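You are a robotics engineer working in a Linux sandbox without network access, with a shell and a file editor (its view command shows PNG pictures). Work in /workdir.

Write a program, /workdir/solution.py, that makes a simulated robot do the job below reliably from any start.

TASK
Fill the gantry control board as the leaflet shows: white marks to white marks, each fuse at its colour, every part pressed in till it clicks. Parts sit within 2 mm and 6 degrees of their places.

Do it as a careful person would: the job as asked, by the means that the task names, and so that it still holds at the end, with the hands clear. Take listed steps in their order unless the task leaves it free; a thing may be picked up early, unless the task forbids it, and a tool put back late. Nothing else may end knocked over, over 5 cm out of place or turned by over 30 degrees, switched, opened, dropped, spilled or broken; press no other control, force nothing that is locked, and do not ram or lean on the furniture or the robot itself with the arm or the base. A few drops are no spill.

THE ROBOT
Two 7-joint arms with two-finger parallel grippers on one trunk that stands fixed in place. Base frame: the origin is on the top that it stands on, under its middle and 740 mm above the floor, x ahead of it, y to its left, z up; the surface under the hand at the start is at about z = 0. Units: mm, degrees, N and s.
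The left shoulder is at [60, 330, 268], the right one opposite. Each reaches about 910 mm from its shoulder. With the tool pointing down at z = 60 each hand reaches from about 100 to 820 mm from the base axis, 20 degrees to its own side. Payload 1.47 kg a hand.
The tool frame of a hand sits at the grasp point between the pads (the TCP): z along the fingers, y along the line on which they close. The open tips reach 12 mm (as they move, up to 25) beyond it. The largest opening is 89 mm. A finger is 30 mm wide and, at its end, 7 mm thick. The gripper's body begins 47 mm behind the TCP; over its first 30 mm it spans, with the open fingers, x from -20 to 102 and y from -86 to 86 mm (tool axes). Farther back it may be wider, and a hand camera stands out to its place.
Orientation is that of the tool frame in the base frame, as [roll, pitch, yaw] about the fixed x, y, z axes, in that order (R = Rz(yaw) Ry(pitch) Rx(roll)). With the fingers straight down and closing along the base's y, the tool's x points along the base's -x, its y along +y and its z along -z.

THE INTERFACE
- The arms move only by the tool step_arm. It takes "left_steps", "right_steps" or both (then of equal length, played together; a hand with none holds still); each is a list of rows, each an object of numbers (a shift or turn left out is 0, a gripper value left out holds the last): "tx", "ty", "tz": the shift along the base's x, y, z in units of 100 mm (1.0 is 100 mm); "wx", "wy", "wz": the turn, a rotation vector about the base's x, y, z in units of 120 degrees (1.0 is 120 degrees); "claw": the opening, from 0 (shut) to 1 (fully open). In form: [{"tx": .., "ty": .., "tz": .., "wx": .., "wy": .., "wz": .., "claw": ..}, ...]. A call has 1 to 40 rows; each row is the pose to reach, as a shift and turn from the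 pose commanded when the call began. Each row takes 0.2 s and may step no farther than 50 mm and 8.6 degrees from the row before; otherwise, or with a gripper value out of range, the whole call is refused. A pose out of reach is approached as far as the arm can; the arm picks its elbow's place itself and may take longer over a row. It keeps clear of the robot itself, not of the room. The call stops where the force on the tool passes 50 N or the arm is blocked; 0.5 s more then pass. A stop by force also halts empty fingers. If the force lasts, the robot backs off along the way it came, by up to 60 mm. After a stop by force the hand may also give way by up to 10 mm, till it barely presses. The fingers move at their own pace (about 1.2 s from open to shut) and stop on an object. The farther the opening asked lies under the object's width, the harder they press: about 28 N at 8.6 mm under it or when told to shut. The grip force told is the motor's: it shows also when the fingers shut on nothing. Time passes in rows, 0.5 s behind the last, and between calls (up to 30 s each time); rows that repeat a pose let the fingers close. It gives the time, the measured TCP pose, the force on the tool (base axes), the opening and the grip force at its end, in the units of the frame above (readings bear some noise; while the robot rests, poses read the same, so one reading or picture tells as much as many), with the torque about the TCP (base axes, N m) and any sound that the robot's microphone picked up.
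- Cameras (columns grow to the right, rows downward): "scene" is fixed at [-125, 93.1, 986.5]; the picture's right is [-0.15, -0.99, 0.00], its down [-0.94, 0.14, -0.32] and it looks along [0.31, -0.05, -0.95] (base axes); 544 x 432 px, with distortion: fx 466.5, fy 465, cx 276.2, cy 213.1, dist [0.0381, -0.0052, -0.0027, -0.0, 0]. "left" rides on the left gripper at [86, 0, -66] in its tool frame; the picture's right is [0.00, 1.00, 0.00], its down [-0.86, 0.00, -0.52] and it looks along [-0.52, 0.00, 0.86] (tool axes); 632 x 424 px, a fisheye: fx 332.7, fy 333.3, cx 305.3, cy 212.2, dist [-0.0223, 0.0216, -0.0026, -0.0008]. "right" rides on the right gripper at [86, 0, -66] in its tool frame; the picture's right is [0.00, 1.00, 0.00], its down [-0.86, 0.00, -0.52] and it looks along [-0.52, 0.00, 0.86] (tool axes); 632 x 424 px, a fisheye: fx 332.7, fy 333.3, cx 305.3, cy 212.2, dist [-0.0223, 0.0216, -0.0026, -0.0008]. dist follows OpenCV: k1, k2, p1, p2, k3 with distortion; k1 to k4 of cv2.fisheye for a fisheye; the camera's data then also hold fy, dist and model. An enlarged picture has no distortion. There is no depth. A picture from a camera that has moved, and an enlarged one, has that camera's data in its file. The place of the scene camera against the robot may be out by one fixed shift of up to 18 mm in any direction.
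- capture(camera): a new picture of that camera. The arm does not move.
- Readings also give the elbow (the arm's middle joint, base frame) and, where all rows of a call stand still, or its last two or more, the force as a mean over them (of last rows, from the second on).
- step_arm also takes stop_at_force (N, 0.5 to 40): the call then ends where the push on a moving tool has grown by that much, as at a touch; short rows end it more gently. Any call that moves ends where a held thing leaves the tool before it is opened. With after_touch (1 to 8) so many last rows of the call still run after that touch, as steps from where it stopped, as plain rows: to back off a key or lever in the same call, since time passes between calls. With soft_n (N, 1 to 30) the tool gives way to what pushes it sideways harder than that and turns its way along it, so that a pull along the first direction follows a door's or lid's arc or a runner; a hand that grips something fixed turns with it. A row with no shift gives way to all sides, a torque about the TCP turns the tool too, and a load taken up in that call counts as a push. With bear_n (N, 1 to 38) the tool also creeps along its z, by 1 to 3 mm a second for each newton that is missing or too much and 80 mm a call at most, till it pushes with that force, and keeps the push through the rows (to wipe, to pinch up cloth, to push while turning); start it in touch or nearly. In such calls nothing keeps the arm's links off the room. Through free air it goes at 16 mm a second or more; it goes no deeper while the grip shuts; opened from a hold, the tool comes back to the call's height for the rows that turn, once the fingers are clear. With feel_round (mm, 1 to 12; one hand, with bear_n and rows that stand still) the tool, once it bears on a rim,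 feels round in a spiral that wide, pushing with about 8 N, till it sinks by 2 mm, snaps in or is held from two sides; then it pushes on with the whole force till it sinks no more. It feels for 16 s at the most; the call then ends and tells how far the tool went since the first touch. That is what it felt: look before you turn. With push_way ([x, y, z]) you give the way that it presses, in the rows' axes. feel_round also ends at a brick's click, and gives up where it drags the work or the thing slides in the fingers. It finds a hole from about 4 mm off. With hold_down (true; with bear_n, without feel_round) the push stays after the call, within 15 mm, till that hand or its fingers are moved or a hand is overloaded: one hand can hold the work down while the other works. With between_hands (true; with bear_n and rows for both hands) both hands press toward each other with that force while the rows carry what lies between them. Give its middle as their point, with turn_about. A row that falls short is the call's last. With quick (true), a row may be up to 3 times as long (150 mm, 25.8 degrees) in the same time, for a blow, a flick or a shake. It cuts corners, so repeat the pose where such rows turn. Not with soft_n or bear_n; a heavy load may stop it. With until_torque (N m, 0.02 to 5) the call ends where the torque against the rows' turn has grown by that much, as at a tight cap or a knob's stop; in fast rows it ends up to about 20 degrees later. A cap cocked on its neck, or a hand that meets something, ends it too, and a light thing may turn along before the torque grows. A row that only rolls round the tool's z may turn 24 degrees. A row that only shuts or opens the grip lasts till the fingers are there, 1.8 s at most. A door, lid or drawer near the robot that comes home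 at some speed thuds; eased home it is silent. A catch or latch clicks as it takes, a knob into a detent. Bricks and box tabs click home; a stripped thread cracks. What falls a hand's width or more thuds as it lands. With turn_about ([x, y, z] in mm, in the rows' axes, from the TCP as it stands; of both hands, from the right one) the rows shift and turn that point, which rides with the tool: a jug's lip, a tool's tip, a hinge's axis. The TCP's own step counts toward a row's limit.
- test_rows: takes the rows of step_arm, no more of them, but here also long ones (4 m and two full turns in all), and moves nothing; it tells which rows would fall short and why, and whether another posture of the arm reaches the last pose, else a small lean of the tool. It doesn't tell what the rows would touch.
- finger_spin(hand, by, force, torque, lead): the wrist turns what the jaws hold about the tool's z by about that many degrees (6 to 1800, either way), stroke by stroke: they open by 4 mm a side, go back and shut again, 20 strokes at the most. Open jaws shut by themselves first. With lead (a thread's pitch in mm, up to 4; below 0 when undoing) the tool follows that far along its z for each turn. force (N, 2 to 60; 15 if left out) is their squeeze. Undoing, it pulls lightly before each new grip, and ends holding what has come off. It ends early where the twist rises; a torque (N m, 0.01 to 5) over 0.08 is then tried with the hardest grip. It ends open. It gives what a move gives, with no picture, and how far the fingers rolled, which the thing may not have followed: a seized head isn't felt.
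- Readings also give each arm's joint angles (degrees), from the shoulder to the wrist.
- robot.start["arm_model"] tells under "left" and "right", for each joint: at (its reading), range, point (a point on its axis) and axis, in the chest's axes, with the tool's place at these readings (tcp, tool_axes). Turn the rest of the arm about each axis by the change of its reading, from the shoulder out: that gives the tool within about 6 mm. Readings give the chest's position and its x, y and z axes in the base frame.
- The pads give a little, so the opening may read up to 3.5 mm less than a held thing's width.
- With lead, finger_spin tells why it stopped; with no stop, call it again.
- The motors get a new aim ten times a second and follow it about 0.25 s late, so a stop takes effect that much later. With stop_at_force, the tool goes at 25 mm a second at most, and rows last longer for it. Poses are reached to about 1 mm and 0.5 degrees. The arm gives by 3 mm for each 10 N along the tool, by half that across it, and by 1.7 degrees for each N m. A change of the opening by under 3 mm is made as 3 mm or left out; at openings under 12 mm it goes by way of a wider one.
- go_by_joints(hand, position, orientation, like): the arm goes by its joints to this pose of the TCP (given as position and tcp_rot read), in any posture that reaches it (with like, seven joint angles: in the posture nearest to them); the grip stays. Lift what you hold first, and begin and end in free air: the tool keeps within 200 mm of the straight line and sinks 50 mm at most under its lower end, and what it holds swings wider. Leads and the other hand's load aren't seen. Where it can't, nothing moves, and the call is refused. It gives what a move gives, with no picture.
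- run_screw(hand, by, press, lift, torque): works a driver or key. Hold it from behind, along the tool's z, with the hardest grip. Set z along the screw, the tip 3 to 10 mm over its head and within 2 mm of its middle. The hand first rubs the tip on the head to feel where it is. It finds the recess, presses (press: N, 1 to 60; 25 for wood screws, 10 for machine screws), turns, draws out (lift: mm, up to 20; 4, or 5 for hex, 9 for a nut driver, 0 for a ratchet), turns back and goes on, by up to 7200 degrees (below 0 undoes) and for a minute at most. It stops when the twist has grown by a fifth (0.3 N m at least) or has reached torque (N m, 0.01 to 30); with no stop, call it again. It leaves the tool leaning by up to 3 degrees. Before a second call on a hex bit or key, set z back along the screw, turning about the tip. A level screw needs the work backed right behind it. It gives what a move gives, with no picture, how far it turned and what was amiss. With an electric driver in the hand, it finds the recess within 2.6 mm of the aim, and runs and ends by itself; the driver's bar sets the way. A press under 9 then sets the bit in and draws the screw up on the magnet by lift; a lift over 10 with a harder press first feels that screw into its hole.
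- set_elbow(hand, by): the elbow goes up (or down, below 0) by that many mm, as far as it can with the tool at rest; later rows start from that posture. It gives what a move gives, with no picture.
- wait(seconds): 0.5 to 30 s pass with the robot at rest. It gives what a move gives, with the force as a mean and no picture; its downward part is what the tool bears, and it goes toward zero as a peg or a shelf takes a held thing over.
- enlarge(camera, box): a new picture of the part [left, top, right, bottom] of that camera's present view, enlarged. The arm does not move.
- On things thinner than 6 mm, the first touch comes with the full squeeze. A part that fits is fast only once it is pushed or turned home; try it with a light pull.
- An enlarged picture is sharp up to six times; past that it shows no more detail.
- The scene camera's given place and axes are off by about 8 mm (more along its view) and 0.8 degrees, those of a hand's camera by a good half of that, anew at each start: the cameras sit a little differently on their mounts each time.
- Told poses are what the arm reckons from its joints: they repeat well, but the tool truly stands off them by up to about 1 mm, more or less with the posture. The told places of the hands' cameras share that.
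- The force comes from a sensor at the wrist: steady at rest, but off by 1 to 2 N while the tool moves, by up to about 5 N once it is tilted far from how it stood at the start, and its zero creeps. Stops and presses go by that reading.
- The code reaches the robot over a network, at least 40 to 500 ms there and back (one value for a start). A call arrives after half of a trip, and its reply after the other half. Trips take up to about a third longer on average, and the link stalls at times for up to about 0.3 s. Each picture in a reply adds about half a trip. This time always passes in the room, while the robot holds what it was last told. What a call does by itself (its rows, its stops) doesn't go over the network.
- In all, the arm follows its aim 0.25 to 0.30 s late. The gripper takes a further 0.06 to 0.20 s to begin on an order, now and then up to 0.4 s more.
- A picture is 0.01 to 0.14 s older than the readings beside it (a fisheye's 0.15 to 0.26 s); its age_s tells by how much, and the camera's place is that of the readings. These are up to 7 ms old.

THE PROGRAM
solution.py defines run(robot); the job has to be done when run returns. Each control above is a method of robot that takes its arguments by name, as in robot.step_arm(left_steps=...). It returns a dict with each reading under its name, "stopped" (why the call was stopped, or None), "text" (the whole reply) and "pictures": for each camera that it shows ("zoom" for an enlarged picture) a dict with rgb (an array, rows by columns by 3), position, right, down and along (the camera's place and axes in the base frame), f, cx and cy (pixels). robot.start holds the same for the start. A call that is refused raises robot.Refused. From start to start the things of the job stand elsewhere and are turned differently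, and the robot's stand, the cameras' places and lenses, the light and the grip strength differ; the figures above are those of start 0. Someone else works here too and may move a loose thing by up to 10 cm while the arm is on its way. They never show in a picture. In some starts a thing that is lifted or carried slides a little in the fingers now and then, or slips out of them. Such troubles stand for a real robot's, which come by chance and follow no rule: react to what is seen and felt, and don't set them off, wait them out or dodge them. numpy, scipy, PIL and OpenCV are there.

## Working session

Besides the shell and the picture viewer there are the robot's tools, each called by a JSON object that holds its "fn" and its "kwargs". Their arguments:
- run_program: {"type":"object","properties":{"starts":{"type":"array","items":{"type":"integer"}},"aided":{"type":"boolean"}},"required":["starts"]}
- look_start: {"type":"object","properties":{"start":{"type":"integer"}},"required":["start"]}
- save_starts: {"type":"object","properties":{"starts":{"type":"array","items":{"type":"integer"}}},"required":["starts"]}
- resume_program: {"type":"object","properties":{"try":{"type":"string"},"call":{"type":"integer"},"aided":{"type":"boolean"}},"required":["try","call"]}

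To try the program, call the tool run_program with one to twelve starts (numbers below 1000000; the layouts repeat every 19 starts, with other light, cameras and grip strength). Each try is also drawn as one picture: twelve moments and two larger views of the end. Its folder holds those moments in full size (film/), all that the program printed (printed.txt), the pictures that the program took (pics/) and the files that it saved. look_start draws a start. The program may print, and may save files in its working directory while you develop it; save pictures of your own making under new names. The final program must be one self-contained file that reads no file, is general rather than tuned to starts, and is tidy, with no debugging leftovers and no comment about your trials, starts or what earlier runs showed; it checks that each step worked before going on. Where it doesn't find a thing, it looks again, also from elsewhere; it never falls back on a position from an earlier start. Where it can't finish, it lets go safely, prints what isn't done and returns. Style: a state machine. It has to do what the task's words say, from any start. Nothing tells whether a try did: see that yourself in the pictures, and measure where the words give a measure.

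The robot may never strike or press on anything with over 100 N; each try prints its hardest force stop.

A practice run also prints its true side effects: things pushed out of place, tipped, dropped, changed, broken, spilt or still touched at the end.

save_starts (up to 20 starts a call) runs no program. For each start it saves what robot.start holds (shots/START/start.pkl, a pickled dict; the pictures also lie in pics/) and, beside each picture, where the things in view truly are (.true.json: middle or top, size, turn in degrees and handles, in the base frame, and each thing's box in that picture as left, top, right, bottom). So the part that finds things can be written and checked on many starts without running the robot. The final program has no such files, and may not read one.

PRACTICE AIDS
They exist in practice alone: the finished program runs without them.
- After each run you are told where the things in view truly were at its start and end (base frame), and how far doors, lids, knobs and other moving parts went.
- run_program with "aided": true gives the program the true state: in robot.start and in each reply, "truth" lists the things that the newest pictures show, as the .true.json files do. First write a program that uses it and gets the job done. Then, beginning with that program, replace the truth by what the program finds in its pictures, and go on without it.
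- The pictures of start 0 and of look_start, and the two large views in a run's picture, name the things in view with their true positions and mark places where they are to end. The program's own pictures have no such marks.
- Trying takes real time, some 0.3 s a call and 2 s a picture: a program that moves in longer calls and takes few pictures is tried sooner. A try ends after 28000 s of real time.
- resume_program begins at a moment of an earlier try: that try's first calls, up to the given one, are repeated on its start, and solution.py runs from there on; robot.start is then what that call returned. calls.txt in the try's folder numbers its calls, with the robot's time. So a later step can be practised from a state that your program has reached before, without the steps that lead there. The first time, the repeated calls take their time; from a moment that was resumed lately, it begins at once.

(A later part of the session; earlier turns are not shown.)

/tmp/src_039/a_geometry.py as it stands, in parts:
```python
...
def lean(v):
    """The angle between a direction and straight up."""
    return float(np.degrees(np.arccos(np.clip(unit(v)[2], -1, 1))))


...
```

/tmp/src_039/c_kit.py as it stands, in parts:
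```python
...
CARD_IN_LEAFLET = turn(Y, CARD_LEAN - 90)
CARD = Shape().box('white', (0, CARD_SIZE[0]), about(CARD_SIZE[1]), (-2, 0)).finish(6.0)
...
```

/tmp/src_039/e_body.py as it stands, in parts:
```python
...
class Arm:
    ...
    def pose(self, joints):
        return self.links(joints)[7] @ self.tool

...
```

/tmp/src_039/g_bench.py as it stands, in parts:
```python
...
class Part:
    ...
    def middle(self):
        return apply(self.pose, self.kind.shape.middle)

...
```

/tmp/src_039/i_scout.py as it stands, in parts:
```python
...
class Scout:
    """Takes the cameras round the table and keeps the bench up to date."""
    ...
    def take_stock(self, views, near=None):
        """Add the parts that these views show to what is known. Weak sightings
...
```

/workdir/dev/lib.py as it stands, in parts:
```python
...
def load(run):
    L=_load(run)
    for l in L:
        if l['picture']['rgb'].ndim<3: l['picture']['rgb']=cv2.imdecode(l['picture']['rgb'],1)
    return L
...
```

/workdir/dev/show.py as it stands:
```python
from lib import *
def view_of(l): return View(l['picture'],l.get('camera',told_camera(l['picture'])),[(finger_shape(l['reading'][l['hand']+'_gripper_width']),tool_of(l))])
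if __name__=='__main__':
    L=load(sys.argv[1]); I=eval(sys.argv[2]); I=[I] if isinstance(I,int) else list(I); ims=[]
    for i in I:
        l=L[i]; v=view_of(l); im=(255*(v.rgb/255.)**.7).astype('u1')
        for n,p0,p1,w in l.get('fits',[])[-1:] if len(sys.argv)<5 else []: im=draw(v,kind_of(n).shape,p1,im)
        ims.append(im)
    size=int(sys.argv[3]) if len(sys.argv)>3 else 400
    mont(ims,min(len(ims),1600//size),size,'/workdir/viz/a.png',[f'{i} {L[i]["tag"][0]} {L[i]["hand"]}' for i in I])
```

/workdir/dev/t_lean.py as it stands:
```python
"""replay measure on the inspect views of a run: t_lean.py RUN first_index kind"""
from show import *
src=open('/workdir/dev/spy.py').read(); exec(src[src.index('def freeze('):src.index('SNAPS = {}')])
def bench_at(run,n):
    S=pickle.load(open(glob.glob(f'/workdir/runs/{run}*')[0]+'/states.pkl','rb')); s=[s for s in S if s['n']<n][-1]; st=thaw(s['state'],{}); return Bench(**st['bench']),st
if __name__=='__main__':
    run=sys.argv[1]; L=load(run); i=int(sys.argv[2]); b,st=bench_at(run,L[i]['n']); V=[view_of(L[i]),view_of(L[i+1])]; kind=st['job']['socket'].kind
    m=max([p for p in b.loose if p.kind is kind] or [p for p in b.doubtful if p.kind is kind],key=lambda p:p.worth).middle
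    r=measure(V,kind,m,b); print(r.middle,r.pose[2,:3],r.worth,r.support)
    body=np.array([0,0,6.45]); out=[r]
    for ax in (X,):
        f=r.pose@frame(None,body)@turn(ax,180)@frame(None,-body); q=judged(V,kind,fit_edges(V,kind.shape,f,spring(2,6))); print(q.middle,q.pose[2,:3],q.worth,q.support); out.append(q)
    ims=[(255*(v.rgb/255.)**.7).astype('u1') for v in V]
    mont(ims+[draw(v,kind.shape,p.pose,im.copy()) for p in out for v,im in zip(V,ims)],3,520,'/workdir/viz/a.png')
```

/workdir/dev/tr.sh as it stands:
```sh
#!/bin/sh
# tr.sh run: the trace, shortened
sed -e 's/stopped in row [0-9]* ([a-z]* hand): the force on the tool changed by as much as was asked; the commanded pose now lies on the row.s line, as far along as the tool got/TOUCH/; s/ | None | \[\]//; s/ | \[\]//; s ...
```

```bash
cd /workdir/dev; python show.py 039_start1105 '[24,152,161]' 530 nofit; cat ../src/g_bench.py
```

```text
# ------------------------------------------------ the table and the way over it

@dataclass(eq=False)
class Part:
    kind: Kind
    pose: np.ndarray
    worth: float = 1.0
    support: float = 1.0

    @property
    def middle(self):
        return apply(self.pose, self.kind.shape.middle)

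    @property
    def hull(self):
        return apply(self.pose, self.kind.shape.hull)

    @property
    def boxes(self):
        return posed(self.pose, self.kind.shape.boxes)


@dataclass
class Bench:
    """What is known to be on the table."""
    board: np.ndarray = None
    leaflet: np.ndarray = None
    holder: np.ndarray = None
    loose: list = field(default_factory=list)
    doubtful: list = field(default_factory=list)
    seated: dict = field(default_factory=dict)

    def tall_things(self):
        leaflet = block((380, 900), about(2000), (0, 270)) if self.leaflet is None else posed(self.leaflet, LEAFLET_BOXES)
        return np.vstack([MAST, leaflet] + ([] if self.board is None else [posed(shift(*self.board[:3, 3]), SURROUNDINGS)]))

    def furniture(self):
        """The boxes of the table, the board and the holder."""
        return np.vstack([TABLE] + [posed(pose, own) for pose, own in ((self.board, BOARD_BOXES), (self.holder, HOLDER.boxes))
                                    if pose is not None])

    def floor(self, point):
        """The height of what a thing at this point would lie on."""
        boxes = self.furniture()
        local = ((point - boxes[:, :3])[:, None] @ boxes[:, 6:].reshape(-1, 3, 3))[:, 0]
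        return (boxes[:, 2] + boxes[:, 5])[(np.abs(local) < boxes[:, 3:6])[:, :2].all(1)].max(initial=0.0)

    def off_board(self, point):
        """How far a point lies beside the board."""
        return norm(np.maximum(np.abs(apply(inverse(self.board), point)) - BOARD.high, 0)[:2])

    def missing(self, found=()):
        """The kinds of which more are needed than are seated or among these parts."""
        have = [part.kind for part in (*self.seated.values(), *found)]
        return [kind for kind in KINDS if have.count(kind) < sum(socket.kind is kind for socket in SOCKETS)]

    def crowding(self, socket):
        """The loose parts that lie on the board close to a socket."""
        seated = Part(socket.kind, self.board @ socket.seat).boxes
        return [part for part in self.loose if self.off_board(part.middle) < 5 and least_gap(part.boxes, seated) < 20]

    def clashes(self, part):
        """Whether a part cannot be where it seems, as a socket or a seated part takes that room."""
        taken = np.vstack([posed(self.board, BOARD.boxes[1:]), *(other.boxes for other in self.seated.values())])
        return least_gap(part.boxes[part.kind.shape.boxes[:, 2] > 0], taken) < -5

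    def sunk_in(self, part):
        """How deep a part seems to reach into the table or the board."""
        hull = part.hull
        over_board = (np.abs(apply(inverse(self.board), hull)) < BOARD.high - 2)[:, :2].all(1)
        return (BOARD_TOP * over_board - hull[:, 2]).max()

    def grounded(self, part):
        """The part with its lowest point on the floor, if it seems to be near it."""
        lowest = min(part.hull, key=lambda corner: corner[2])
        above = min((lowest[2] - floor for floor in (0.0, self.floor(lowest), self.floor(part.middle))), key=abs)
        return replace(part, pose=moved(part.pose, -above * Z)) if abs(above) < 3.5 else part

    def obstacles(self, but=None):
        """The boxes of all that is known, the table's first."""
        parts = [part.boxes for part in (*self.loose, *self.seated.values()) if part is not but]
        return np.vstack([self.furniture(), self.tall_things(), *parts])


def gaps_to(boxes, obstacles, far):
    """The gap between a set of boxes and each obstacle, or far where it is larger."""
    near = (point_gaps(boxes[:, :3], obstacles) - np.linalg.norm(boxes[:, 3:6], axis=1)[:, None]) < far
    gaps = np.full(len(obstacles), float(far))
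    if near.any():
        gaps[near.any(0)] = np.minimum(box_gaps(boxes[near.any(1)], obstacles[near.any(0)]).min(0), far)
    return gaps


def least_gap(boxes, obstacles, far=60.0):
    return gaps_to(boxes, obstacles, far).min()


def gaps_along(boxes, ways, obstacles):
    """The least gap between a set of boxes and the obstacles after each of these shifts."""
    shifted = boxes + np.pad(ways, ((0, 0), (0, 12)))[:, None]
    return box_gaps(shifted.reshape(-1, 15), obstacles).reshape(len(ways), -1).min(1)


def ball_gap(first, first_radii, second, second_radii):
    return (np.linalg.norm(first[:, None] - second, axis=2) - first_radii[:, None] - second_radii).min()


def hand_boxes(opening):
    return np.vstack([finger_boxes(opening, opening), palm_boxes(opening)])


OPEN_HAND = hand_boxes(FULL_OPENING)


class Mover:
    """Plans and makes the arms' moves through free air."""

    # An idle arm waits turned a little or far outward, whichever leaves the other one room.
    PARKED = np.array([[-20.0, -30, 0, 130, 0, 80, 0], [-90.0, 0, 0, 103, 0, 90, 0]])
    READY = np.array([30.0, -25, 0, 120, 0, 85, 0])
    AIR = 12.0
    CRUISING_HEIGHT = 60.0
    LEAST_ELBOW_BEND = 42.0

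    def __init__(self, rig, bench):
        self.rig, self.bench = rig, bench
        self.held = {hand: None for hand in HANDS}
        self.postures, self.stopped_short_of = {}, []

    def body(self, hand):
        """The boxes of a hand and of what it holds, in the tool's frame."""
        boxes = hand_boxes(self.rig.opening(hand))
        return boxes if self.held[hand] is None else np.vstack([boxes, self.held[hand].boxes])

    def arm_room(self, hand, joints):
        """How far the links of an arm stay from the table and the tall things on it."""
        arm = self.rig.arms[hand]
        things = np.vstack([self.bench.tall_things(), block((-300, 900), about(2000), (-100, 35))])
        moving = arm.ball_links >= 3
        return (point_gaps(arm.balls(joints)[moving], things).min(1) - arm.radii[moving]).min()

    def own_room(self, hand, joints, body):
        """How far a hand and its forearm stay from that arm's foot and upper arm."""
        arm = self.rig.arms[hand]
        balls, inner, outer = arm.balls(joints), arm.ball_links <= 2, arm.ball_links >= 5
        return min(ball_gap(balls[inner], arm.radii[inner], balls[outer], arm.radii[outer]),
                   (point_gaps(balls[inner], posed(arm.pose(joints), body)).min(1) - arm.radii[inner]).min())

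    def room_between(self, hand, joints, body, other_joints, other_body):
        """How far the links of each arm stay from the other arm and its hand."""
        arm, other = self.rig.arms[hand], self.rig.arms[OTHER[hand]]
        balls, other_balls = arm.balls(joints), other.balls(other_joints)
        return min(ball_gap(balls, arm.radii, other_balls, other.radii),
                   (point_gaps(balls, posed(other.pose(other_joints), other_body)).min(1) - arm.radii).min(),
                   (point_gaps(other_balls, posed(arm.pose(joints), body)).min(1) - other.radii).min())

    def posture(self, hand, pose, body):
        """Joint angles for a pose while the other arm is parked, and a cost for how near
        they come to the joints' limits and the arms to each other; or None."""
        arm, key = self.rig.arms[hand], (hand, *(pose[:3, 3] // 20), *(10 * pose[:3, :3]).round().ravel())
        if key not in self.postures:
            self.postures[key] = arm.solve(pose)
        joints = None if self.postures[key] is None else arm.solve(pose, self.postures[key])
        if joints is None or joints[3] < self.LEAST_ELBOW_BEND or self.arm_room(hand, joints) < self.AIR / 2:
            return None
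        own = self.own_room(hand, joints, body)
        between = max(self.room_between(hand, joints, body, parked, OPEN_HAND) for parked in self.PARKED)
        if own < -10 or between < 2:
            return None
        spare = np.minimum(joints - arm.limits[:, 0], arm.limits[:, 1] - joints)
        cramped = np.maximum(0, 1 - spare / (30, 15, 30, 12, 30, 20, 35))
        tight = np.maximum(0, [(20 - own) / 10, (25 - between) / 10, min(25 - joints[5], 40) / 20, (65 - joints[3]) / 15])
        return joints, 3 * cramped @ cramped + tight @ tight

    def way_test(self, hand, start, end):
        """A test of whether the arm can swing between two postures on its way from start to end. It has to
        keep off what is known, and above what else may lie about but for a steep way up and down."""
        arm, other = self.rig.arms[hand], OTHER[hand]
        body, other_body = self.body(hand), self.body(other)
        obstacles = np.vstack([self.bench.obstacles(), posed(self.rig.tool(other), other_body)])
        ends = [posed(arm.pose(joints), body) for joints in (start, end)]

        def room(joints):
            return np.r_[gaps_to(posed(arm.pose(joints), body), obstacles, self.AIR + 2),
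                         self.arm_room(hand, joints), self.own_room(hand, joints, body),
                         self.room_between(hand, joints, body, self.rig.joints(other), other_body)]

        def high_enough(joints):
            boxes = posed(arm.pose(joints), body)
            allowed = [box_gaps(at, TABLE)[:, 0] - 10 + 1.2 * np.linalg.norm((boxes - at)[:, :2], axis=1) for at in ends]
            return (box_gaps(boxes, TABLE)[:, 0] > np.minimum(np.minimum(*allowed), self.CRUISING_HEIGHT)).all()

        def is_free(first, second):
            count = int(np.abs((second - first) * (1, 1, 1, 1, 0.6, 0.6, 0.3)).max() / 2) + 3
            samples = np.linspace(first, second, count)[1:]
            return all((room(joints) > needed).all() and high_enough(joints) for k in (3, 1, 2, 0) for joints in samples[k::4])

        needed = np.minimum(np.minimum(room(start), room(end)) - 1, self.AIR)
        needed[-2:] -= 5
        return is_free

    def stops_near(self, hand, pose, joints):
        """Poses, with their joint angles, that may lead into or out of a pose: above it, behind it and toward the open."""
        arm = self.rig.arms[hand]
        slant = Z + unit((arm.pose(self.READY) - pose)[:3, 3] * (1, 1, 0))
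        poses = [moved(pose, way) for way in (50 * Z, 130 * Z, -60 * pose[:3, 2], 40 * slant, 100 * slant)]
        return [stop for stop in ((pose, arm.solve(pose, joints)) for pose in poses) if stop[1] is not None]

    def route(self, hand, pose, joints):
        """The quickest chain of stops, each a pose with its joint angles, that leads to a pose in free air."""
        arm, start = self.rig.arms[hand], (self.rig.aim[hand], self.rig.joints(hand))
        ready = [np.r_[first, self.READY[1:6], last] for first in (self.READY[0], -30) for last in (start[1][6], joints[6])]
        stops = [start, *self.stops_near(hand, *start), *((arm.pose(at), at) for at in ready),
                 *self.stops_near(hand, pose, joints), (pose, joints)]
        angles = np.array([stop[1] for stop in stops])
        seconds = 1 + np.abs(angles[:, None] - angles).max(2) / 40
        test = self.way_test(hand, start[1], joints)
        is_free = lru_cache(None)(lambda a, b: test(angles[a], angles[b]))
        while True:
            before, chain = dijkstra(seconds, indices=0, return_predecessors=True)[1], [len(stops) - 1]
            while chain[0] > 0:
                chain.insert(0, before[chain[0]])
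            if chain[0] < 0:
                raise Trouble(f'the {hand} hand has no free way to {pose[:3, 3].round()}')
            blocked = next((leg for leg in zip(chain, chain[1:]) if not is_free(*leg)), None)
            if blocked is None:
                return [stops[i] for i in chain[1:]]
            seconds[blocked] = np.inf

    def swing(self, hand, pose, joints):
        """Go one leg by the joints; in halves where it bends far or is refused, and a short piece then straight."""
        arm, now = self.rig.arms[hand], self.rig.joints(hand)
        path = np.array([arm.pose(at)[:3, 3] for at in np.linspace(now, joints, 13)])
        chord = np.linspace(path[0], path[-1], 13)
        if np.linalg.norm(path - chord, axis=1).max() < 150 and path[:, 2].min() > chord[:, 2].min() - 30:
            try:
                return self.rig.swing(hand, pose, joints)
            except Refusal:
                if np.abs(joints - now).max() < 20:
                    if not self.rig.reaches(hand, pose):
                        raise
                    return self.rig.glide(hand, pose)
        self.swing(hand, arm.pose((now + joints) / 2), (now + joints) / 2)
        return self.swing(hand, pose, joints)

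    def travel(self, hand, pose, joints):
        """Take a hand to a pose while the other arm stays where it is."""
        for stop in self.route(hand, pose, joints):
            self.swing(hand, *stop)

    def park(self, hand, joints=PARKED[0]):
        now = self.rig.joints(hand)
        joints = np.r_[joints[:6], np.clip(now[6], -60, 60)]
        if np.abs(now - joints).max() > 8:
            self.travel(hand, self.rig.arms[hand].pose(joints), joints)

    def go(self, hand, pose, joints):
        """Park the other arm out of the way, and take a hand to a pose."""
        other, body = OTHER[hand], self.body(hand)
        parked = max(self.PARKED, key=lambda parked: min(self.room_between(hand, joints, body, parked, OPEN_HAND), 50)
                     - abs(parked[0] - self.rig.joints(other)[0]) / 20)
        if not works(self.park, other, parked):
            self.park(hand)
            self.park(other, parked)
        self.travel(hand, pose, joints)

    def sight_is_free(self, hand, joints, eye, target):
        line = np.linspace(target, eye, 16)[1:-2]
        arms = [(self.rig.arms[hand], joints), (self.rig.arms[OTHER[hand]], self.PARKED[0])]
        things = MAST if self.bench.leaflet is None else self.bench.tall_things()
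        return (point_gaps(line, things).min() > 5
                and all(ball_gap(line, np.zeros(len(line)), arm.balls(at), arm.radii) > 10 for arm, at in arms))

    def face(self, hand, target, distance, slants=(0, 15, 30), bearings=range(0, 360, 60), rolls=range(0, 360, 45)):
        """Turn a hand's camera on a point from a distance. It looks down at one of the
        slants, from one of the bearings; a roll is the heading of the picture's rows."""
        body, now, obstacles = OPEN_HAND, self.rig.joints(hand), self.bench.obstacles()
        options = []
        for slant in slants:
            if len(options) > 2 and min(option[0] for option in options) < slant / 10:
                break
            for bearing, roll in itertools.product(bearings if slant else (0,), rolls):
                eye = target + distance * unit(Z + np.tan(np.radians(slant)) * level(bearing))
                pose = axes(level(roll), target - eye, eye) @ turn(X, 6) @ inverse(CAMERA_IN_TOOL)
                tried = any(norm((pose - other)[:3, 3]) < 50 for other in self.stopped_short_of)
                posture = not tried and least_gap(posed(pose, body), obstacles) > self.AIR and self.posture(hand, pose, body)
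                if posture and self.own_room(hand, posture[0], body) > 25:
                    joints, strain = posture
                    hidden = not self.sight_is_free(hand, joints, eye, target)
                    options.append((strain + np.abs(joints - now).max() / 200 + slant / 10 + 5 * hidden, pose, joints))
        for _, pose, joints in sorted(options, key=lambda option: option[0])[:3]:
            try:
                if works(self.go, hand, pose, joints):
                    return
            except Stopped:
                self.stopped_short_of.append(pose)
                raise
        raise Trouble(f'the {hand} camera cannot be turned on {target.round()}')
```

View /workdir/viz/a.png

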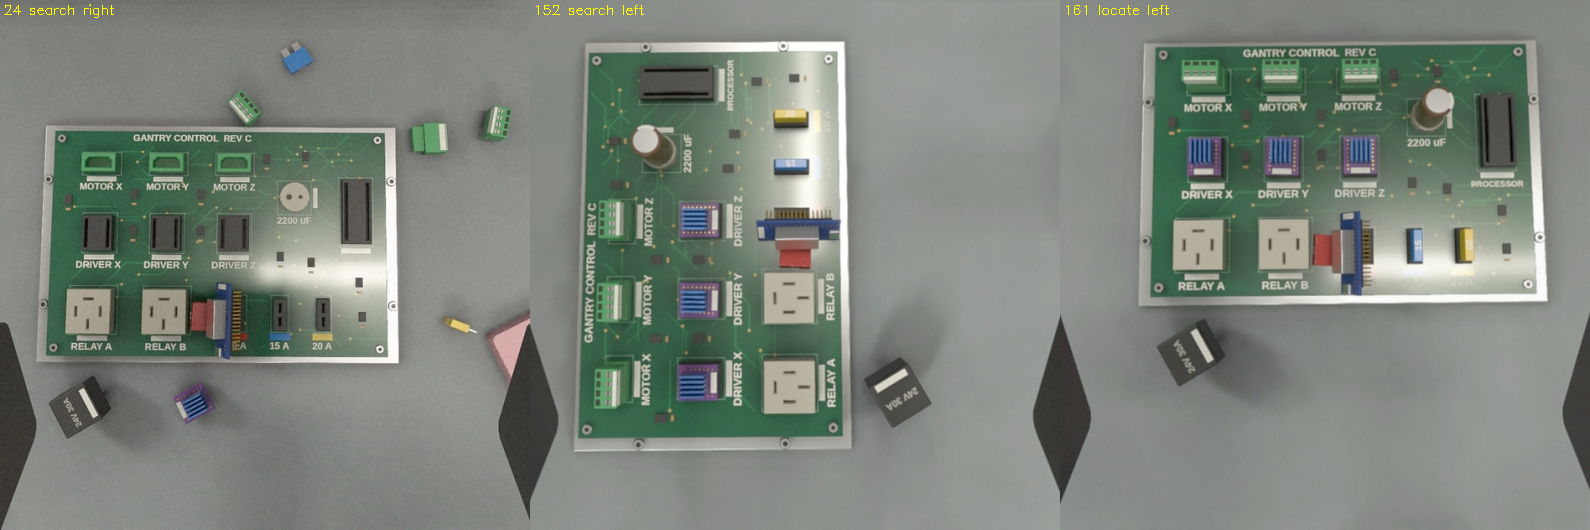

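```bash
cd /workdir/dev; cat > t_search.py <<'E'
"""replay take_stock: t_search.py RUN first last"""
from t_lean import *
run=sys.argv[1]; L=load(run); a,b_=int(sys.argv[2]),int(sys.argv[3])
b,st=bench_at(run,L[a]['n']); V=[view_of(L[i]) for i in range(a,b_+1)]
for v in V:
    v.blockers.append((CARD,b.leaflet@CARD_IN_LEAFLET)); v.blockers+=[(p.kind.shape,p.pose) for p in b.seated.values()]
class M: pass
m=M(); m.rig=None; m.bench=b; s=Scout(m); s.mistaken=st['scout']['mistaken']
brief=lambda P:'; '.join(f'{p.kind.name[:6]} {p.middle.round().astype(int).tolist()} t{lean(p.pose[:3,2]):.0f} {p.worth:.2f}' for p in P)
g=s.glimpses
def gl(views,kind,sure,near):
    r=g(views,kind,sure,near); print('glimpses',kind.name,brief(r)); return r
s.glimpses=gl
print('mistaken',brief(s.mistaken))
s.take_stock(V,st['job']['last_seen'] if a==b_ else None)
print('loose',brief(b.loose)); print('doubtful',brief(b.doubtful))
E
python t_search.py 039_start1105 24 24; python t_search.py 039_start1105 25 36; cd ..; dev/tr.sh 039_start1101 | sed -n '/^\[S121 /,/^\[S145 /p' | grep -v "{} pos" | cut -c1-500;  dev/tr.sh 039_start1101 | sed -n '/^\[S226 /,/^\[S233 /p' | grep -v "{} pos" | cut -c1-500; dev/tr.sh 039_start1101 | grep DROP
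```

```text
mistaken 
glimpses processor proces [243, 35, 24] t63 0.18; proces [241, 35, 26] t63 0.20; proces [239, 13, 24] t150 0.00
glimpses red fuse red fu [237, -157, 21] t39 0.19; red fu [243, 52, 16] t12 0.22; red fu [240, 27, 18] t25 0.11
loose relay [369, 277, 17] t0 0.72; relay [183, 131, 17] t0 0.70; driver [124, 221, 11] t0 0.59; yellow [237, -133, 10] t90 0.58; capaci [406, -267, 9] t90 0.58; driver [441, 289, 11] t1 0.53; termin [382, -161, 12] t0 0.53; driver [182, 55, 11] t0 0.47; blue f [434, -15, 3] t90 0.46; termin [371, -113, 7] t90 0.43; termin [391, 22, 12] t0 0.37; red fu [243, 52, 16] t12 0.22
doubtful yellow [251, 26, 24] t1 0.21; red fu [237, -157, 21] t39 0.19
mistaken 
glimpses processor proces [103, 570, 9] t104 0.05; proces [242, 36, 24] t62 0.25; proces [242, 35, 23] t61 0.23; proces [242, 36, 24] t62 0.24; proces [242, 35, 23] t61 0.23; proces [207, 7, 23] t80 0.02; proces [204, 3, 24] t92 0.00
glimpses red fuse red fu [213, -155, 21] t15 0.14; red fu [188, -298, 23] t87 0.08; red fu [154, -184, 23] t35 0.11; red fu [286, -254, 24] t38 0.24; red fu [218, -149, 21] t22 0.19; red fu [276, -258, 22] t31 0.12; red fu [195, -298, 22] t81 0.07; red fu [244, 49, 20] t51 0.20; red fu [244, 49, 16] t39 0.31; red fu [245, 53, 15] t34 0.22
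loose relay [184, 131, 17] t0 0.76; relay [370, 277, 18] t0 0.73; yellow [237, -133, 9] t90 0.62; driver [124, 221, 11] t0 0.59; driver [441, 290, 11] t0 0.59; blue f [435, -15, 3] t90 0.54; termin [392, 22, 12] t1 0.52; driver [183, 55, 11] t1 0.51; capaci [406, -267, 9] t90 0.48; termin [372, -113, 7] t90 0.48; termin [382, -161, 12] t0 0.47; red fu [244, 49, 16] t39 0.31
doubtful red fu [286, -254, 24] t38 0.24; yellow [242, 25, 24] t1 0.20; red fu [218, -149, 21] t22 0.19; capaci [377, 375, 9] t90 0.16; yellow [-34, 382, 10] t180 0.15; yellow [380, -399, 9] t90 0.14; relay [355, 77, 30] t1 0.14; termin [352, 134, 34] t1 0.13; red fu [154, -184, 23] t35 0.11; red fu [188, -298, 23] t87 0.08
[S121 c565 t=970 real=1230] search 2200 uF
 stock#102 red fu [215, 9, 3] t90 0.75; relay [339, 401, 17] t0 0.67; relay [228, 318, 17] t0 0.60; yellow [314, -110, 3] t90 0.50; blue f [328, -32, 4] t49 0.31 || doubtful capaci [375, 89, 35] t7 0.14; red fu [351, 146, 22] t180 0.14
[S122 c569 t=974 real=1242] locate 2200 uF
 inspect [375.29 89.05 35.42] None
[S123 c578 t=990 real=1263] locate 2200 uF
[S124 c578 t=990 real=1263] survey 2200 uF
 stock#117 relay [229, 319, 17] t0 0.72; relay [339, 401, 17] t0 0.66; red fu [217, 10, 3] t90 0.58; yellow [313, -110, 3] t90 0.50; blue f [330, -31, 3] t90 0.36 || doubtful capaci [300, -375, 9] t90 0.20; blue f [279, 97, 21] t90 0.20; yellow [279, 62, 21] t90 0.17; capaci [261, -388, 9] t90 0.16
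[S125 c616 t=1043 real=1388] locate 2200 uF
 inspect [300.19 -374.53 9.07] None
[S126 c626 t=1090 real=1423] locate 2200 uF
 inspect [260.78 -388.22 8.98] None
[S127 c635 t=1104 real=1439] locate 2200 uF
 inspect [171.42 -207.89 9.87] None
[S128 c644 t=1126 real=1466] locate 2200 uF
 inspect [-15.82 -201.07 10.76] None
[S129 c651 t=1139 real=1485] locate 2200 uF
[S130 c651 t=1139 real=1485] survey 2200 uF
 stock#133 relay [229, 319, 17] t0 0.72; relay [339, 401, 17] t0 0.66; red fu [218, 9, 3] t90 0.61; yellow [315, -111, 3] t90 0.47; blue f [333, -32, 3] t90 0.38 || doubtful yellow [278, 66, 21] t90 0.20; blue f [279, 95, 21] t90 0.16; capaci [375, -209, 9] t105 0.12; capaci [184, -211, 10] t66 0.12
[S131 c668 t=1172 real=1558] locate 2200 uF
 inspect [375.32 -209.18 9.12] None
[S132 c678 t=1207 real=1596] locate 2200 uF
 inspect [184.19 -210.72 10.16] None
[S133 c687 t=1228 real=1620] locate 2200 uF
 inspect [538.42 -202.81 10.46] None
[S134 c698 t=1245 real=1645] locate 2200 uF
 inspect [627.72 -208.82 10.66] None
[S135 c708 t=1264 real=1665] locate 2200 uF
[S136 c708 t=1264 real=1665] survey 2200 uF
 stock#157 blue f [328, -30, 5] t5 0.72; red fu [217, 9, 3] t90 0.71; relay [228, 318, 17] t1 0.69; yellow [314, -110, 3] t90 0.59; relay [339, 401, 17] t0 0.56 || doubtful yellow [502, -208, 9] t90 0.22; blue f [279, 90, 16] t75 0.20; capaci [275, 58, 21] t91 0.15; red fu [257, -368, 10] t180 0.15
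[S137 c747 t=1322 real=1763] locate 2200 uF
 inspect [274.89 58.21 20.52] None
[S138 c757 t=1368 real=1800] locate 2200 uF
 inspect [685.45 -208.51 9.04] None
[S139 c757 t=1368 real=1801] locate 2200 uF
 inspect [285.32 -208.65 9.58] None
[S140 c767 t=1385 real=1822] locate 2200 uF
 inspect [478.57 -201.95 10.72] None
[S141 c777 t=1401 real=1841] locate 2200 uF
[S142 c777 t=1401 real=1841] survey 2200 uF
[S143 c777 t=1401 real=1841] give_up 2200 uF
[S144 c777 t=1401 real=1841] choose 2200 uF
[S145 c777 t=1401 real=1841] locate 20 A
[S226 c1166 t=2030 real=2432] locate 2200 uF
 inspect [297.64 163.84 32.93] None
[S227 c1176 t=2048 real=2453] locate 2200 uF
 inspect [377.24 85.6 34.48] None
[S228 c1185 t=2063 real=2468] locate 2200 uF
[S229 c1185 t=2063 real=2468] survey 2200 uF
 stock#260 || doubtful capaci [343, 151, 21] t90 0.18; capaci [300, -374, 9] t90 0.11; capaci [385, -201, 11] t107 0.10; capaci [249, -200, 10] t111 0.10
[S230 c1223 t=2118 real=2533] locate 2200 uF
 inspect [342.85 150.54 21.03] (([342.46, 151.1 , 21.41]), ([-0.27, 0.96, 0.]), 0.42)
[S231 c1233 t=2152 real=2558] approach 2200 uF
 plan [342.46 151.1 21.] ('left', 16.6, 'hold2 w39 +6 z[0.07 -1. 0.] x[-1. -0.07 0.] tip[-6.05 0.54 12.5] A24')
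[S232 c1236 t=2168 real=2571] aim 2200 uF
 followed#264 capacitor worth 0.41 sup 0.76 moved [-0.41 0.65 0.26] turned [0.1 -0.03 2.42]
[S233 c1238 t=2169 real=2572] pick 2200 uF
 DROP driver [290.74 224.49 72.19]
 DROP terminal block [379.18 123.59 82.9]
 DROP terminal block [348.47 86.86 103.51]
 DROP capacitor [340.69 136.83 82.32]
 DROP yellow fuse [426.88 48.08 107.43]
```

```bash
cd /workdir/dev; python t_search.py 039_start1101 102 102; python t_search.py 039_start1101 106 117; python show.py 039_start1101 '[102,261,262]' 530 nofit
```

```text
mistaken 
glimpses capacitor capaci [291, 164, 33] t112 0.06; capaci [375, 89, 34] t8 0.15; capaci [291, 215, 32] t113 0.07
loose red fu [215, 9, 3] t90 0.75; relay [339, 401, 17] t0 0.67; relay [228, 318, 17] t0 0.60; yellow [314, -110, 3] t90 0.50; blue f [328, -32, 4] t49 0.31
doubtful capaci [375, 89, 34] t8 0.15; red fu [351, 146, 22] t179 0.13
mistaken capaci [375, 89, 35] t7 0.14
glimpses capacitor capaci [98, -201, 12] t119 0.09; capaci [236, -201, 9] t126 0.09; capaci [172, -208, 9] t125 0.13; capaci [538, -201, 10] t96 0.09; capaci [356, -201, 12] t94 0.09; capaci [199, -201, 9] t126 0.09; capaci [636, -201, 9] t115 0.09; capaci [-16, -207, 10] t87 0.12; capaci [237, -201, 11] t105 0.10; capaci [366, -208, 10] t132 0.13
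loose relay [229, 319, 17] t0 0.72; relay [339, 401, 17] t0 0.67; red fu [217, 10, 3] t90 0.56; yellow [313, -110, 3] t90 0.49; blue f [330, -31, 3] t90 0.35
doubtful capaci [300, -374, 9] t90 0.21; blue f [279, 97, 21] t90 0.20; capaci [261, -388, 9] t90 0.16; yellow [279, 69, 21] t90 0.16; yellow [409, 481, 9] t90 0.14; capaci [172, -208, 9] t125 0.13; capaci [366, -208, 10] t132 0.13; capaci [-16, -207, 10] t87 0.12; capaci [237, -201, 11] t105 0.10; capaci [199, -201, 9] t126 0.09; capaci [636, -201, 9] t115 0.09; capaci [98, -201, 12] t119 0.09; capaci [538, -201, 10] t96 0.09
```

View /workdir/viz/a.png

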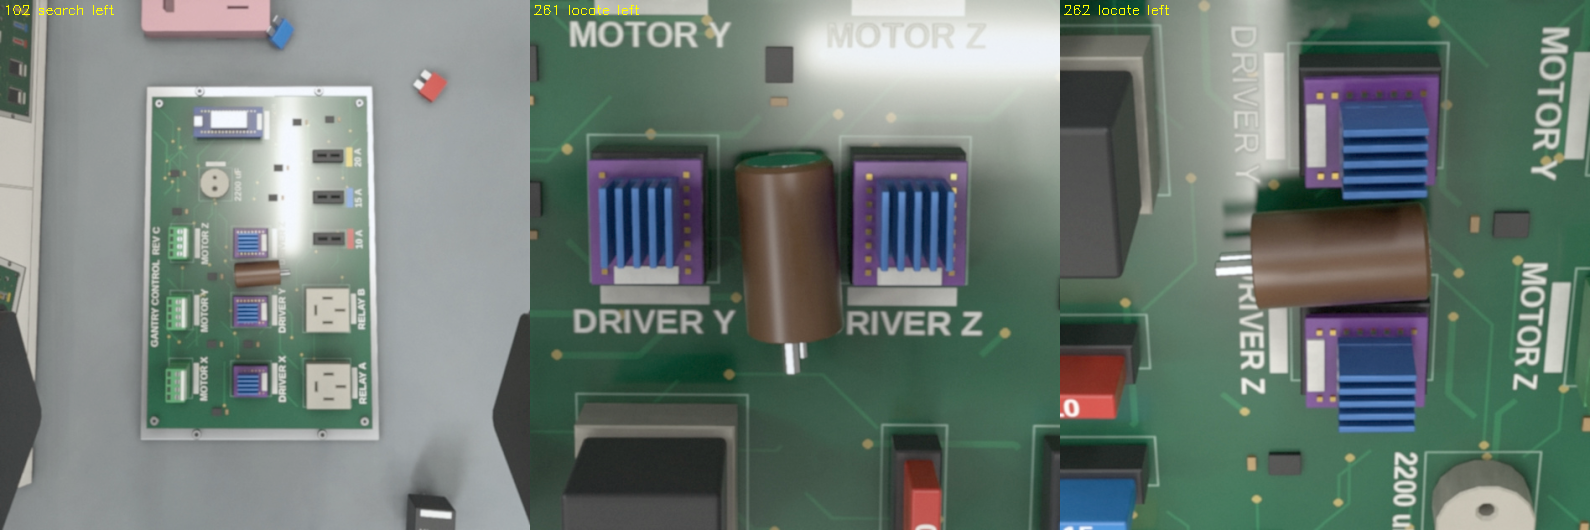

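```bash
cd /workdir; cat src/d_vision.py src/f_rig.py; cat dev/t_wide2.py dev/t_stock.py dev/dset.py
```

```text
# ------------------------------------------------------------------ vision

class View:
    """An undistorted picture with its camera's pose in the base frame."""

    def __init__(self, picture, camera, blockers=()):
        self.rgb = picture['rgb']
        self.f, self.centre = picture['f'], np.array([picture['cx'], picture['cy']])
        self.camera = camera
        self.blockers = list(blockers)
        self.size = np.array(self.rgb.shape[1::-1])
        self.smooth = cv2.GaussianBlur(self.rgb.astype(np.float32), (0, 0), 0.8)

    @property
    def eye(self):
        return self.camera[:3, 3]

    @cached_property
    def table(self):
        return table_tone(tones(self.smooth[::8, ::8]))

    def project(self, points):
        local = apply(inverse(self.camera), points)
        return self.f * local[..., :2] / np.maximum(local[..., 2:], 1e-3) + self.centre

    def rays(self, pixels):
        flat = (np.asarray(pixels, float) - self.centre) / self.f
        return np.concatenate([flat, np.ones_like(flat[..., :1])], -1) @ self.camera[:3, :3].T

    def at_height(self, pixels, z):
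        rays = self.rays(pixels)
        return self.eye + rays * (z - self.eye[2]) / np.minimum(rays[..., 2:], -1e-3)

    def scale(self, point):
        """Pixels for each mm at this point."""
        return self.f / max(apply(inverse(self.camera), point)[2], 1.0)

    def shows(self, points, margin=3):
        """Which points lie in the picture with nothing known in front of them."""
        pixels = self.project(points)
        seen = ((pixels > margin) & (pixels < self.size - 1 - margin)).all(1)
        for shape, pose in self.blockers:
            if seen.any():
                back = inverse(pose)
                seen[seen] = ~shape.hides(apply(back, points[seen]), apply(back, self.eye))
        return seen

    def outlines_before(self, point):
        """The pixels of the corners of each known solid that is nearer than a point."""
        ray, distance = unit(point - self.eye), norm(point - self.eye)
        for shape, pose in self.blockers:
            if norm(np.cross(apply(pose, shape.middle) - self.eye, ray)) < shape.span + 0.3 * distance:
                for corners in (apply(pose, corners) for corners in shape.corners):
                    if norm(corners.mean(0) - self.eye) < distance and ((corners - self.eye) @ self.camera[:3, 2]).min() > 5:
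                        yield self.project(corners)

    def sample(self, image, pixels):
        return cv2.remap(image, pixels.astype(np.float32), None, cv2.INTER_LINEAR,
                         borderMode=cv2.BORDER_REPLICATE)


def told_camera(picture):
    rotation = np.column_stack([picture['right'], picture['down'], picture['along']])
    return frame(squared_up(rotation), picture['position'])


class Edges:
    """A shape's edge samples in one view, each with the picture's edges that cross its normal."""

    def __init__(self, view, shape, pose, reach):
        index, points, weight = shape.edges_from(apply(inverse(pose), view.eye))
        seen = view.shows(apply(pose, points))
        self.view, self.index, self.points, self.weight = view, index[seen], points[seen], weight[seen]
        self.scale = view.scale(apply(pose, self.points.mean(0) if seen.any() else shape.middle))
        if not seen.any():
            return
        world = apply(pose, self.points)
        self.pixels = view.project(world)
        along = unit(view.project(world + 0.1 * shape.tangent[self.index] @ pose[:3, :3].T) - self.pixels)
        self.normal = along[:, ::-1] * (1, -1)
        outward = view.project(world + 0.1 * shape.second[self.index] @ pose[:3, :3].T) - self.pixels
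        self.normal *= np.where((self.normal * outward).sum(1) < 0, -1, 1)[:, None]
        half = int(np.ceil(reach * self.scale)) + 3
        steps = np.arange(-half, half + 1)
        line = self.pixels[:, None] + steps[:, None] * self.normal[:, None]
        profile = sum(view.sample(view.smooth, line + aside * along[:, None]) for aside in (-1.5, 0, 1.5)) / 3
        slope = (profile[:, 2:] - profile[:, :-2]) / 2
        strength = np.linalg.norm(slope, axis=2)
        kind, rising = shape.kind[self.index, None], slope.sum(2) > 0
        wrong_way = ((kind == BRIGHT) & rising) | ((kind == DARK) & ~rising)
        before, here, after = strength[:, :-2], strength[:, 1:-1], strength[:, 2:]
        peak = (here > before) & (here >= after) & (here > 2.0) & ~wrong_way[:, 1:-1]
        self.offsets = steps[2:-2] + 0.5 * (before - after) / np.minimum(before - 2 * here + after, -1e-6)
        relative = here / np.maximum((here * peak).max(1, keepdims=True), 1e-6)
        self.quality = peak * np.minimum(here / 6.0, 1.0) * np.minimum(0.25 + 1.5 * relative, 1.0)

    def match(self, pose, width):
        """For each sample at this pose: how far off its best edge lies (mm), and that match's worth."""
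        now = ((self.view.project(apply(pose, self.points)) - self.pixels) * self.normal).sum(1)
        error = (self.offsets - now[:, None]) / self.scale
        worth = self.quality / (1 + (error / max(width, 0.6 / self.scale)) ** 2) ** 2
        best = (np.arange(len(error)), worth.argmax(1))
        return error[best], worth[best]

    def slopes(self, pose):
        """How each sample moves along its normal (mm) with a twist of the shape in its own frame."""
        to_camera = inverse(self.view.camera) @ pose
        local = apply(to_camera, self.points)
        pull = np.c_[self.normal, -(self.normal * local[:, :2]).sum(1) / local[:, 2]]
        pull = (pull * self.view.f / local[:, 2:] / self.scale) @ to_camera[:3, :3]
        return np.c_[pull, np.radians(np.cross(self.points, pull))]


@dataclass
class Fit:
    pose: np.ndarray
    support: float


def fit_edges(views, shape, pose, stiffness, reaches=(2.5, 1.2, 0.5)):
    """Move a shape till its edges lie on those of the pictures. The
    stiffness (6 x 6, in the shape's frame) ties it to its first pose."""
    anchor, support = pose, 0.0
    for reach in reaches:
        found = [edges for edges in (Edges(view, shape, pose, reach) for view in views) if len(edges.index)]
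        if sum(len(edges.index) for edges in found) < 12:
            return Fit(pose, 0.0)
        for width in reach * np.array([0.8, 0.55, 0.4, 0.3]):
            information, push = np.zeros((6, 6)), np.zeros(6)
            for edges in found:
                error, worth = edges.match(pose, width)
                slopes = edges.slopes(pose)
                weighted = slopes.T * (worth * edges.weight / (0.1 + 0.6 * width) ** 2)
                seen, pull = weighted @ slopes, weighted @ error
                # A shape's apparent size tells its distance only roughly.
                doubt = np.r_[0.15 / shape.span * (shape.middle - apply(inverse(pose), edges.view.eye)), 0, 0, 0]
                tied = seen @ doubt
                information += seen - np.outer(tied, tied) / (1 + doubt @ tied)
                push += pull - tied * (doubt @ pull) / (1 + doubt @ tied)
            astray = untwist(inverse(anchor) @ pose)
            pose = pose @ twist(np.linalg.solve(information + stiffness, push - stiffness @ astray))
        support = (sum(edges.match(pose, 0.45)[1] @ edges.weight for edges in found)
                   / sum(edges.weight.sum() for edges in found))
    return Fit(pose, support)


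def turned_stiffness(stiffness, pose):
    """A stiffness as it is for a shape that has this pose in the stiffness's frame."""
    both = np.kron(np.eye(2), pose[:3, :3])
    return both.T @ stiffness @ both


def spring(shifts, turns, pose=np.eye(4)):
    """The stiffness that allows these shifts (mm) and turns (degrees), given along
    the axes of a frame in which the shape has this pose."""
    return turned_stiffness(np.diag(1.0 / np.r_[np.broadcast_to(shifts, 3), np.broadcast_to(turns, 3)] ** 2), pose)


# ------------------------------------------------------------ the controls

class Trouble(Exception):
    """A step did not work as planned."""


class Refusal(Trouble):
    """The robot would not make a move."""


class Stopped(Trouble):
    """A move was cut short by a force or by a part that left the fingers."""


def works(step, *arguments):
    """Try a step that has alternatives. A move that was cut short is still a trouble."""
    try:
        step(*arguments)
    except Stopped:
        raise
    except Trouble:
        return False
    return True


def pose_arguments(pose):
    with warnings.catch_warnings():
        warnings.simplefilter('ignore')
        angles = Rotation.from_matrix(pose[:3, :3]).as_euler('xyz', degrees=True)
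    return {'position': pose[:3, 3].tolist(), 'orientation': angles.tolist()}


class Rig:
    """The robot's controls and cameras in terms of poses, and what it last reported."""

    def __init__(self, robot):
        self.robot, self.reading = robot, dict(robot.start)
        self.arms = {hand: Arm(hand, robot.start) for hand in HANDS}
        self.lenses = {hand: robot.start['pictures'][hand] for hand in HANDS}
        self.aim = {hand: self.tool(hand) for hand in HANDS}
        self.mount = {hand: inverse(self.tool(hand)) @ told_camera(self.lenses[hand]) for hand in HANDS}
        self.correction = {hand: np.eye(4) for hand in HANDS}
        self.at_rest, self.clicks, self.pops = True, 0, []

    def tool(self, hand):
        rotation = Rotation.from_euler('xyz', self.reading[hand + '_tcp_rot'], degrees=True)
        return frame(rotation.as_matrix(), self.reading[hand + '_position'])

    def camera(self, hand):
        return self.tool(hand) @ self.mount[hand] @ self.correction[hand]

    def joints(self, hand):
        return np.array(self.reading[hand + '_joint angles'], float)

    def opening(self, hand):
        return float(self.reading[hand + '_gripper_width'])

    def call(self, control, **arguments):
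        try:
            reply = getattr(self.robot, control)(**arguments)
        except self.robot.Refused as refusal:
            raise Refusal(f'{control} was refused: {refusal}') from None
        self.reading.update(reply)
        heard = str(reply.get('heard'))
        self.clicks += 'snap' in heard or 'click' in heard
        if 'pop' in heard:
            self.pops += [self.tool(hand)[:3, 3] for hand in HANDS]
        return reply

    def rest(self):
        if not self.at_rest:
            self.call('wait', seconds=0.5)
            self.at_rest = True

    def rows(self, hand, pose, pace, easing=1.0):
        """The rows of a straight way from the commanded pose, of about pace mm each; with easing they shorten."""
        start = self.aim[hand]
        way = untwist(frame(pose[:3, :3] @ start[:3, :3].T, (pose - start)[:3, 3]))
        count = int(np.clip(np.ceil(max(norm(way[:3]) / pace, easing * norm(way[3:]) / 6)), 1, 36))
        shares = 1 - np.linspace(1, 0, count + 1)[1:] ** easing
        return [dict(zip(('tx', 'ty', 'tz', 'wx', 'wy', 'wz'), (share * way / np.repeat((100, 120), 3)).tolist()))
                for share in shares]

    def step(self, hand, rows, pose=None, **options):
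        """Play rows that end at this pose. Tells why they were stopped, if they were."""
        stopped = self.call('step_arm', **{hand + '_steps': rows}, **options)['stopped']
        self.at_rest = False
        self.aim[hand] = self.tool(hand) if stopped or pose is None else pose
        return stopped

    def glide(self, hand, pose, pace=30.0):
        """Go straight to a pose through free air."""
        stopped = self.step(hand, self.rows(hand, pose, pace), pose)
        self.check_arrival(hand, pose, stopped, 8.0)

    def feel(self, hand, pose, force=4.0):
        """Go straight to a pose ever more slowly, but stop at a touch. Tells whether there was one."""
        return bool(self.step(hand, self.rows(hand, pose, 3.0, 1.6), pose, stop_at_force=force))

    def creep(self, hand, way, force):
        """Go some way very slowly, but stop where something resists with a force."""
        legs = int(norm(way) / 30) + 1
        for _ in range(legs):
            pose = moved(self.aim[hand], way / legs)
            if self.step(hand, self.rows(hand, pose, 1.0), pose, stop_at_force=force):
                return

    def bear(self, hand, force, rows, **options):
        """Press straight down with a force for a number of rows. Tells whether something clicked."""
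        clicks = self.clicks
        self.step(hand, [{'tz': 0.0}] * rows, bear_n=force, push_way=(-Z).tolist(), **options)
        return self.clicks > clicks

    def swing(self, hand, pose, joints):
        """Go to a pose by the joints."""
        stopped = self.call('go_by_joints', hand=hand, like=joints.tolist(), **pose_arguments(pose))['stopped']
        self.at_rest, self.aim[hand] = False, pose
        self.check_arrival(hand, pose, stopped)

    def check_arrival(self, hand, pose, stopped, slack=3.0):
        distance, angle = gap(self.tool(hand), pose)
        if stopped or max(distance, angle) > 2.0:
            self.aim[hand] = self.tool(hand)
        if stopped:
            raise Stopped(f'the {hand} hand was {stopped}')
        if max(distance, angle) > slack:
            raise Trouble(f'the {hand} hand ends {distance:.0f} mm from its aim')

    def reaches(self, hand, pose):
        """Whether the robot can go straight to this pose without meeting itself."""
        reply = self.robot.test_rows(**{hand + '_steps': self.rows(hand, pose, 15.0)})
        return 'every row is in reach' in reply['text']

    def grip(self, hand, opening):
        """Open or shut the fingers, and tell how far apart they end."""
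        row = {'claw': float(np.clip(opening / FULL_OPENING, 0, 1))}
        self.step(hand, [row, row], self.aim[hand])
        return self.opening(hand)

    def pixel(self, hand, point):
        """Where a point shows in a hand's fisheye picture."""
        lens, local = self.lenses[hand], apply(inverse(self.camera(hand)), point)
        angle = np.arctan2(norm(local[:2]), local[2])
        bent = angle * (1 + np.asarray(lens['dist']) @ angle ** np.arange(2, 9, 2))
        return bent * unit(local[:2]) * (lens['f'], lens['fy']) + (lens['cx'], lens['cy'])

    def look(self, hand, point, radius):
        """An enlarged picture of what lies within a radius of a point."""
        self.rest()
        lens = self.lenses[hand]
        size = np.array(lens['rgb'].shape[1::-1])
        half = np.minimum(lens['f'] * np.arctan2(radius, norm(point - self.camera(hand)[:3, 3])), size / 2)
        middle = np.clip(self.pixel(hand, point), half, size - half)
        box = np.r_[middle - half, middle + half].round().astype(int).tolist()
        picture = self.call('enlarge', camera=hand, box=box)['pictures']['zoom']
        fingers = (finger_shape(self.opening(hand)), self.tool(hand))
        return View(picture, self.camera(hand), [fingers])
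"""take_stock on the wide view after a drop"""
from t_drop import *
class Stub: pass
def one(i):
    d=D[i]; b,kind,W,V=setup(d); c=np.array(d['truth']['centre']); t0=time.process_time()
    for p in b.loose:
        if p.worth<0:
            e=min((e for e in D[:i] if e['run']==d['run'] and e['kind']==p.kind.name),key=lambda e:norm(np.array(e['truth']['centre'])-p.middle)); p.pose=e['pose']; p.worth=.55
    old=list(b.loose); m=Stub(); m.rig=None; m.bench=b; sc=Scout(m); sc.take_stock([W],d['last'])
    near=lambda p:p.kind is kind and norm((p.middle-c)[:2])<12
    lost=[(p.kind.name,p.middle.round(),round(p.worth,2)) for p in old if not any(q.kind is p.kind and norm((q.middle-p.middle)[:2])<12 for q in b.loose)]
    false=[(p.kind.name,p.middle.round(),round(p.worth,2)) for p in b.loose if not near(p) and not any(q.kind is p.kind and norm((q.middle-p.middle)[:2])<12 for q in old)]
    Dd=sorted([p for p in b.doubtful if p.kind is kind],key=lambda p:-p.worth); hit=[p for p in b.loose if near(p)]
    return i,hit and (round(hit[0].worth,2),round(norm(hit[0].middle-c),1)),[(near(p),round(float(p.worth),2)) for p in Dd[:4]],lost,false,time.process_time()-t0
if __name__=='__main__':
    import multiprocessing as mp
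    R=mp.Pool(2).map(one,list(eval(sys.argv[1])),1)
    for r in R:
        if not r[1] or r[3] or r[4]: print(r[0],D[r[0]]['kind'],'far',round(norm((np.array(D[r[0]]['truth']['centre'])-D[r[0]]['last'])[:2])),*r[1:5])
    print(sum(bool(r[1]) for r in R),len(R),np.percentile([r[1][1] for r in R if r[1]],[50,90,100]),np.mean([r[-1] for r in R]))
"""replays take_stock on the first tour of logged runs"""
from show import *
RUNS=['010_start12','010_start13']+[f'013_start{s}' for s in (2,6,8,11,15,18)]+['019_start4','024_start0','027_start1']+[os.path.basename(r) for r in sorted(glob.glob('/workdir/runs/0*')) if int(os.path.basename(r)[:3])>=28]
class Stub: pass
def setup(run):
    if not os.path.exists(f'/workdir/runs/{run}/bench.pkl'):
        from t_kin import true_bench
        L=load(run); bd,lf,ho,_=true_bench(int(run.split('start')[1])); corr={h:np.eye(4) for h in HANDS}
        V=[(l['hand'],View(l['picture'],told_camera(l['picture']),[(finger_shape(88.7),tool_of(l))])) for l in L if abs(tool_of(l)[2,3]-175)<2]
        try: bd,corr=calibrate(V,bd)
        except Exception as e: print('no calibration',run,e)
        pickle.dump(dict(board=bd,leaflet=lf,holder=ho,corr=corr),open(f'/workdir/runs/{run}/bench.pkl','wb'))
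    b=pickle.load(open(f'/workdir/runs/{run}/bench.pkl','rb')); L=load(run)
    if not L or (isinstance(L[0]['tag'][0],str) and L[0]['tag'][0]!='survey'): return
    m=Stub(); m.rig=None; m.bench=Bench(board=b['board'],leaflet=b['leaflet'],holder=b['holder']); views=[]
    for l in L[:12]:
        if tool_of(l)[2,3]<230: continue
        v=View(l['picture'],told_camera(l['picture'])@b['corr'][l['hand']],[(finger_shape(88.7),tool_of(l)),(CARD,b['leaflet']@CARD_IN_LEAFLET)]); views.append(v)
    return Scout(m),views
def one(run):
    r=setup(run)
    if not r: return
    sc,views=r; t=time.time(); sc.take_stock(views); s=int(run.split('start')[1]); T=true_parts(s); b=sc.bench
    near=lambda p,k,c:p.kind is k and norm((p.middle-c)[:2])<18
    print(f'== {run} views {len(views)} cpu {time.time()-t:.0f} least', ' '.join(f'{p.kind.name[:6]} {p.worth:.2f}' for p in sorted(b.loose,key=lambda p:p.worth)[:3]))
    for k,t in T:
        if not any(near(p,k,t['centre']) for p in b.loose):
            D=sorted([p for p in b.doubtful if p.kind is k],key=lambda p:-p.worth)
            print('   missing',k.name,t['centre'],t['tilt'],'doubtful:',[(near(p,k,t['centre']),round(float(p.worth),2),p.middle[:2].round().tolist()) for p in D[:4]])
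    for p in b.loose:
        if not any(near(p,k,t['centre']) for k,t in T): print('   false',p.kind.name,p.middle,round(p.worth,2))
    print('   doubtful',[(p.kind.name[:6],round(float(p.worth),2)) for p in sorted(b.doubtful,key=lambda p:-p.worth)[:4]]); sys.stdout.flush()
if __name__=='__main__':
    for run in eval('RUNS'+(sys.argv[1] if len(sys.argv)>1 else '')): one(run)
"""the drop dataset"""
from t_lean import *
def drops(prefix='038'):
    out=[]
    for r in sorted(glob.glob(f'/workdir/runs/{prefix}_*')):
        D=pickle.load(open(r+'/drops.pkl','rb')); L=_load(os.path.basename(r))
        for d in D:
            d['run']=os.path.basename(r); d['L']={i:L[i] for i in [d['wide']]+d['close']}; out.append(d)
    return out
from lib import _load
def pic(l):
    if l['picture']['rgb'].ndim<3: l=dict(l,picture=dict(l['picture'],rgb=cv2.imdecode(l['picture']['rgb'],1)))
    return l
def setup(d):
    b=Bench(**thaw(d['bench'],{})); kind=next(k for k in KINDS if k.name==d['kind'])
    def V(i):
        v=view_of(pic(d['L'][i])); v.blockers.append((CARD,b.leaflet@CARD_IN_LEAFLET)); v.blockers+=[(p.kind.shape,p.pose) for p in b.seated.values()]; return v
    return b,kind,V(d['wide']),[V(i) for i in d['close']]
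def gam(v): return (255*(v.rgb/255.)**.7).astype('u1')
if __name__=='__main__':
    D=drops(); pickle.dump(D,open('/tmp/drops.pkl','wb')); print(len(D),sum(d['truth'] is None for d in D),[len(d['close']) for d in D])
    dist=np.array([norm((np.array(d['truth']['centre'])-d['last'])[:2]) for d in D if d['truth']]); print(np.percentile(dist,[50,75,90,95,100]))
    for k,a in enumerate(range(0,len(D),64)):
        E=[(i,d) for i,d in enumerate(D) if a<=i<a+64 and d['close']]
        mont([gam(setup(d)[3][min(1,len(d['close'])-1)])[50:-50,50:-50] for i,d in E],8,200,f'/workdir/viz/{"ab"[k]}.png',[f'{i} t{d["truth"]["tilt"]}' for i,d in E])
```

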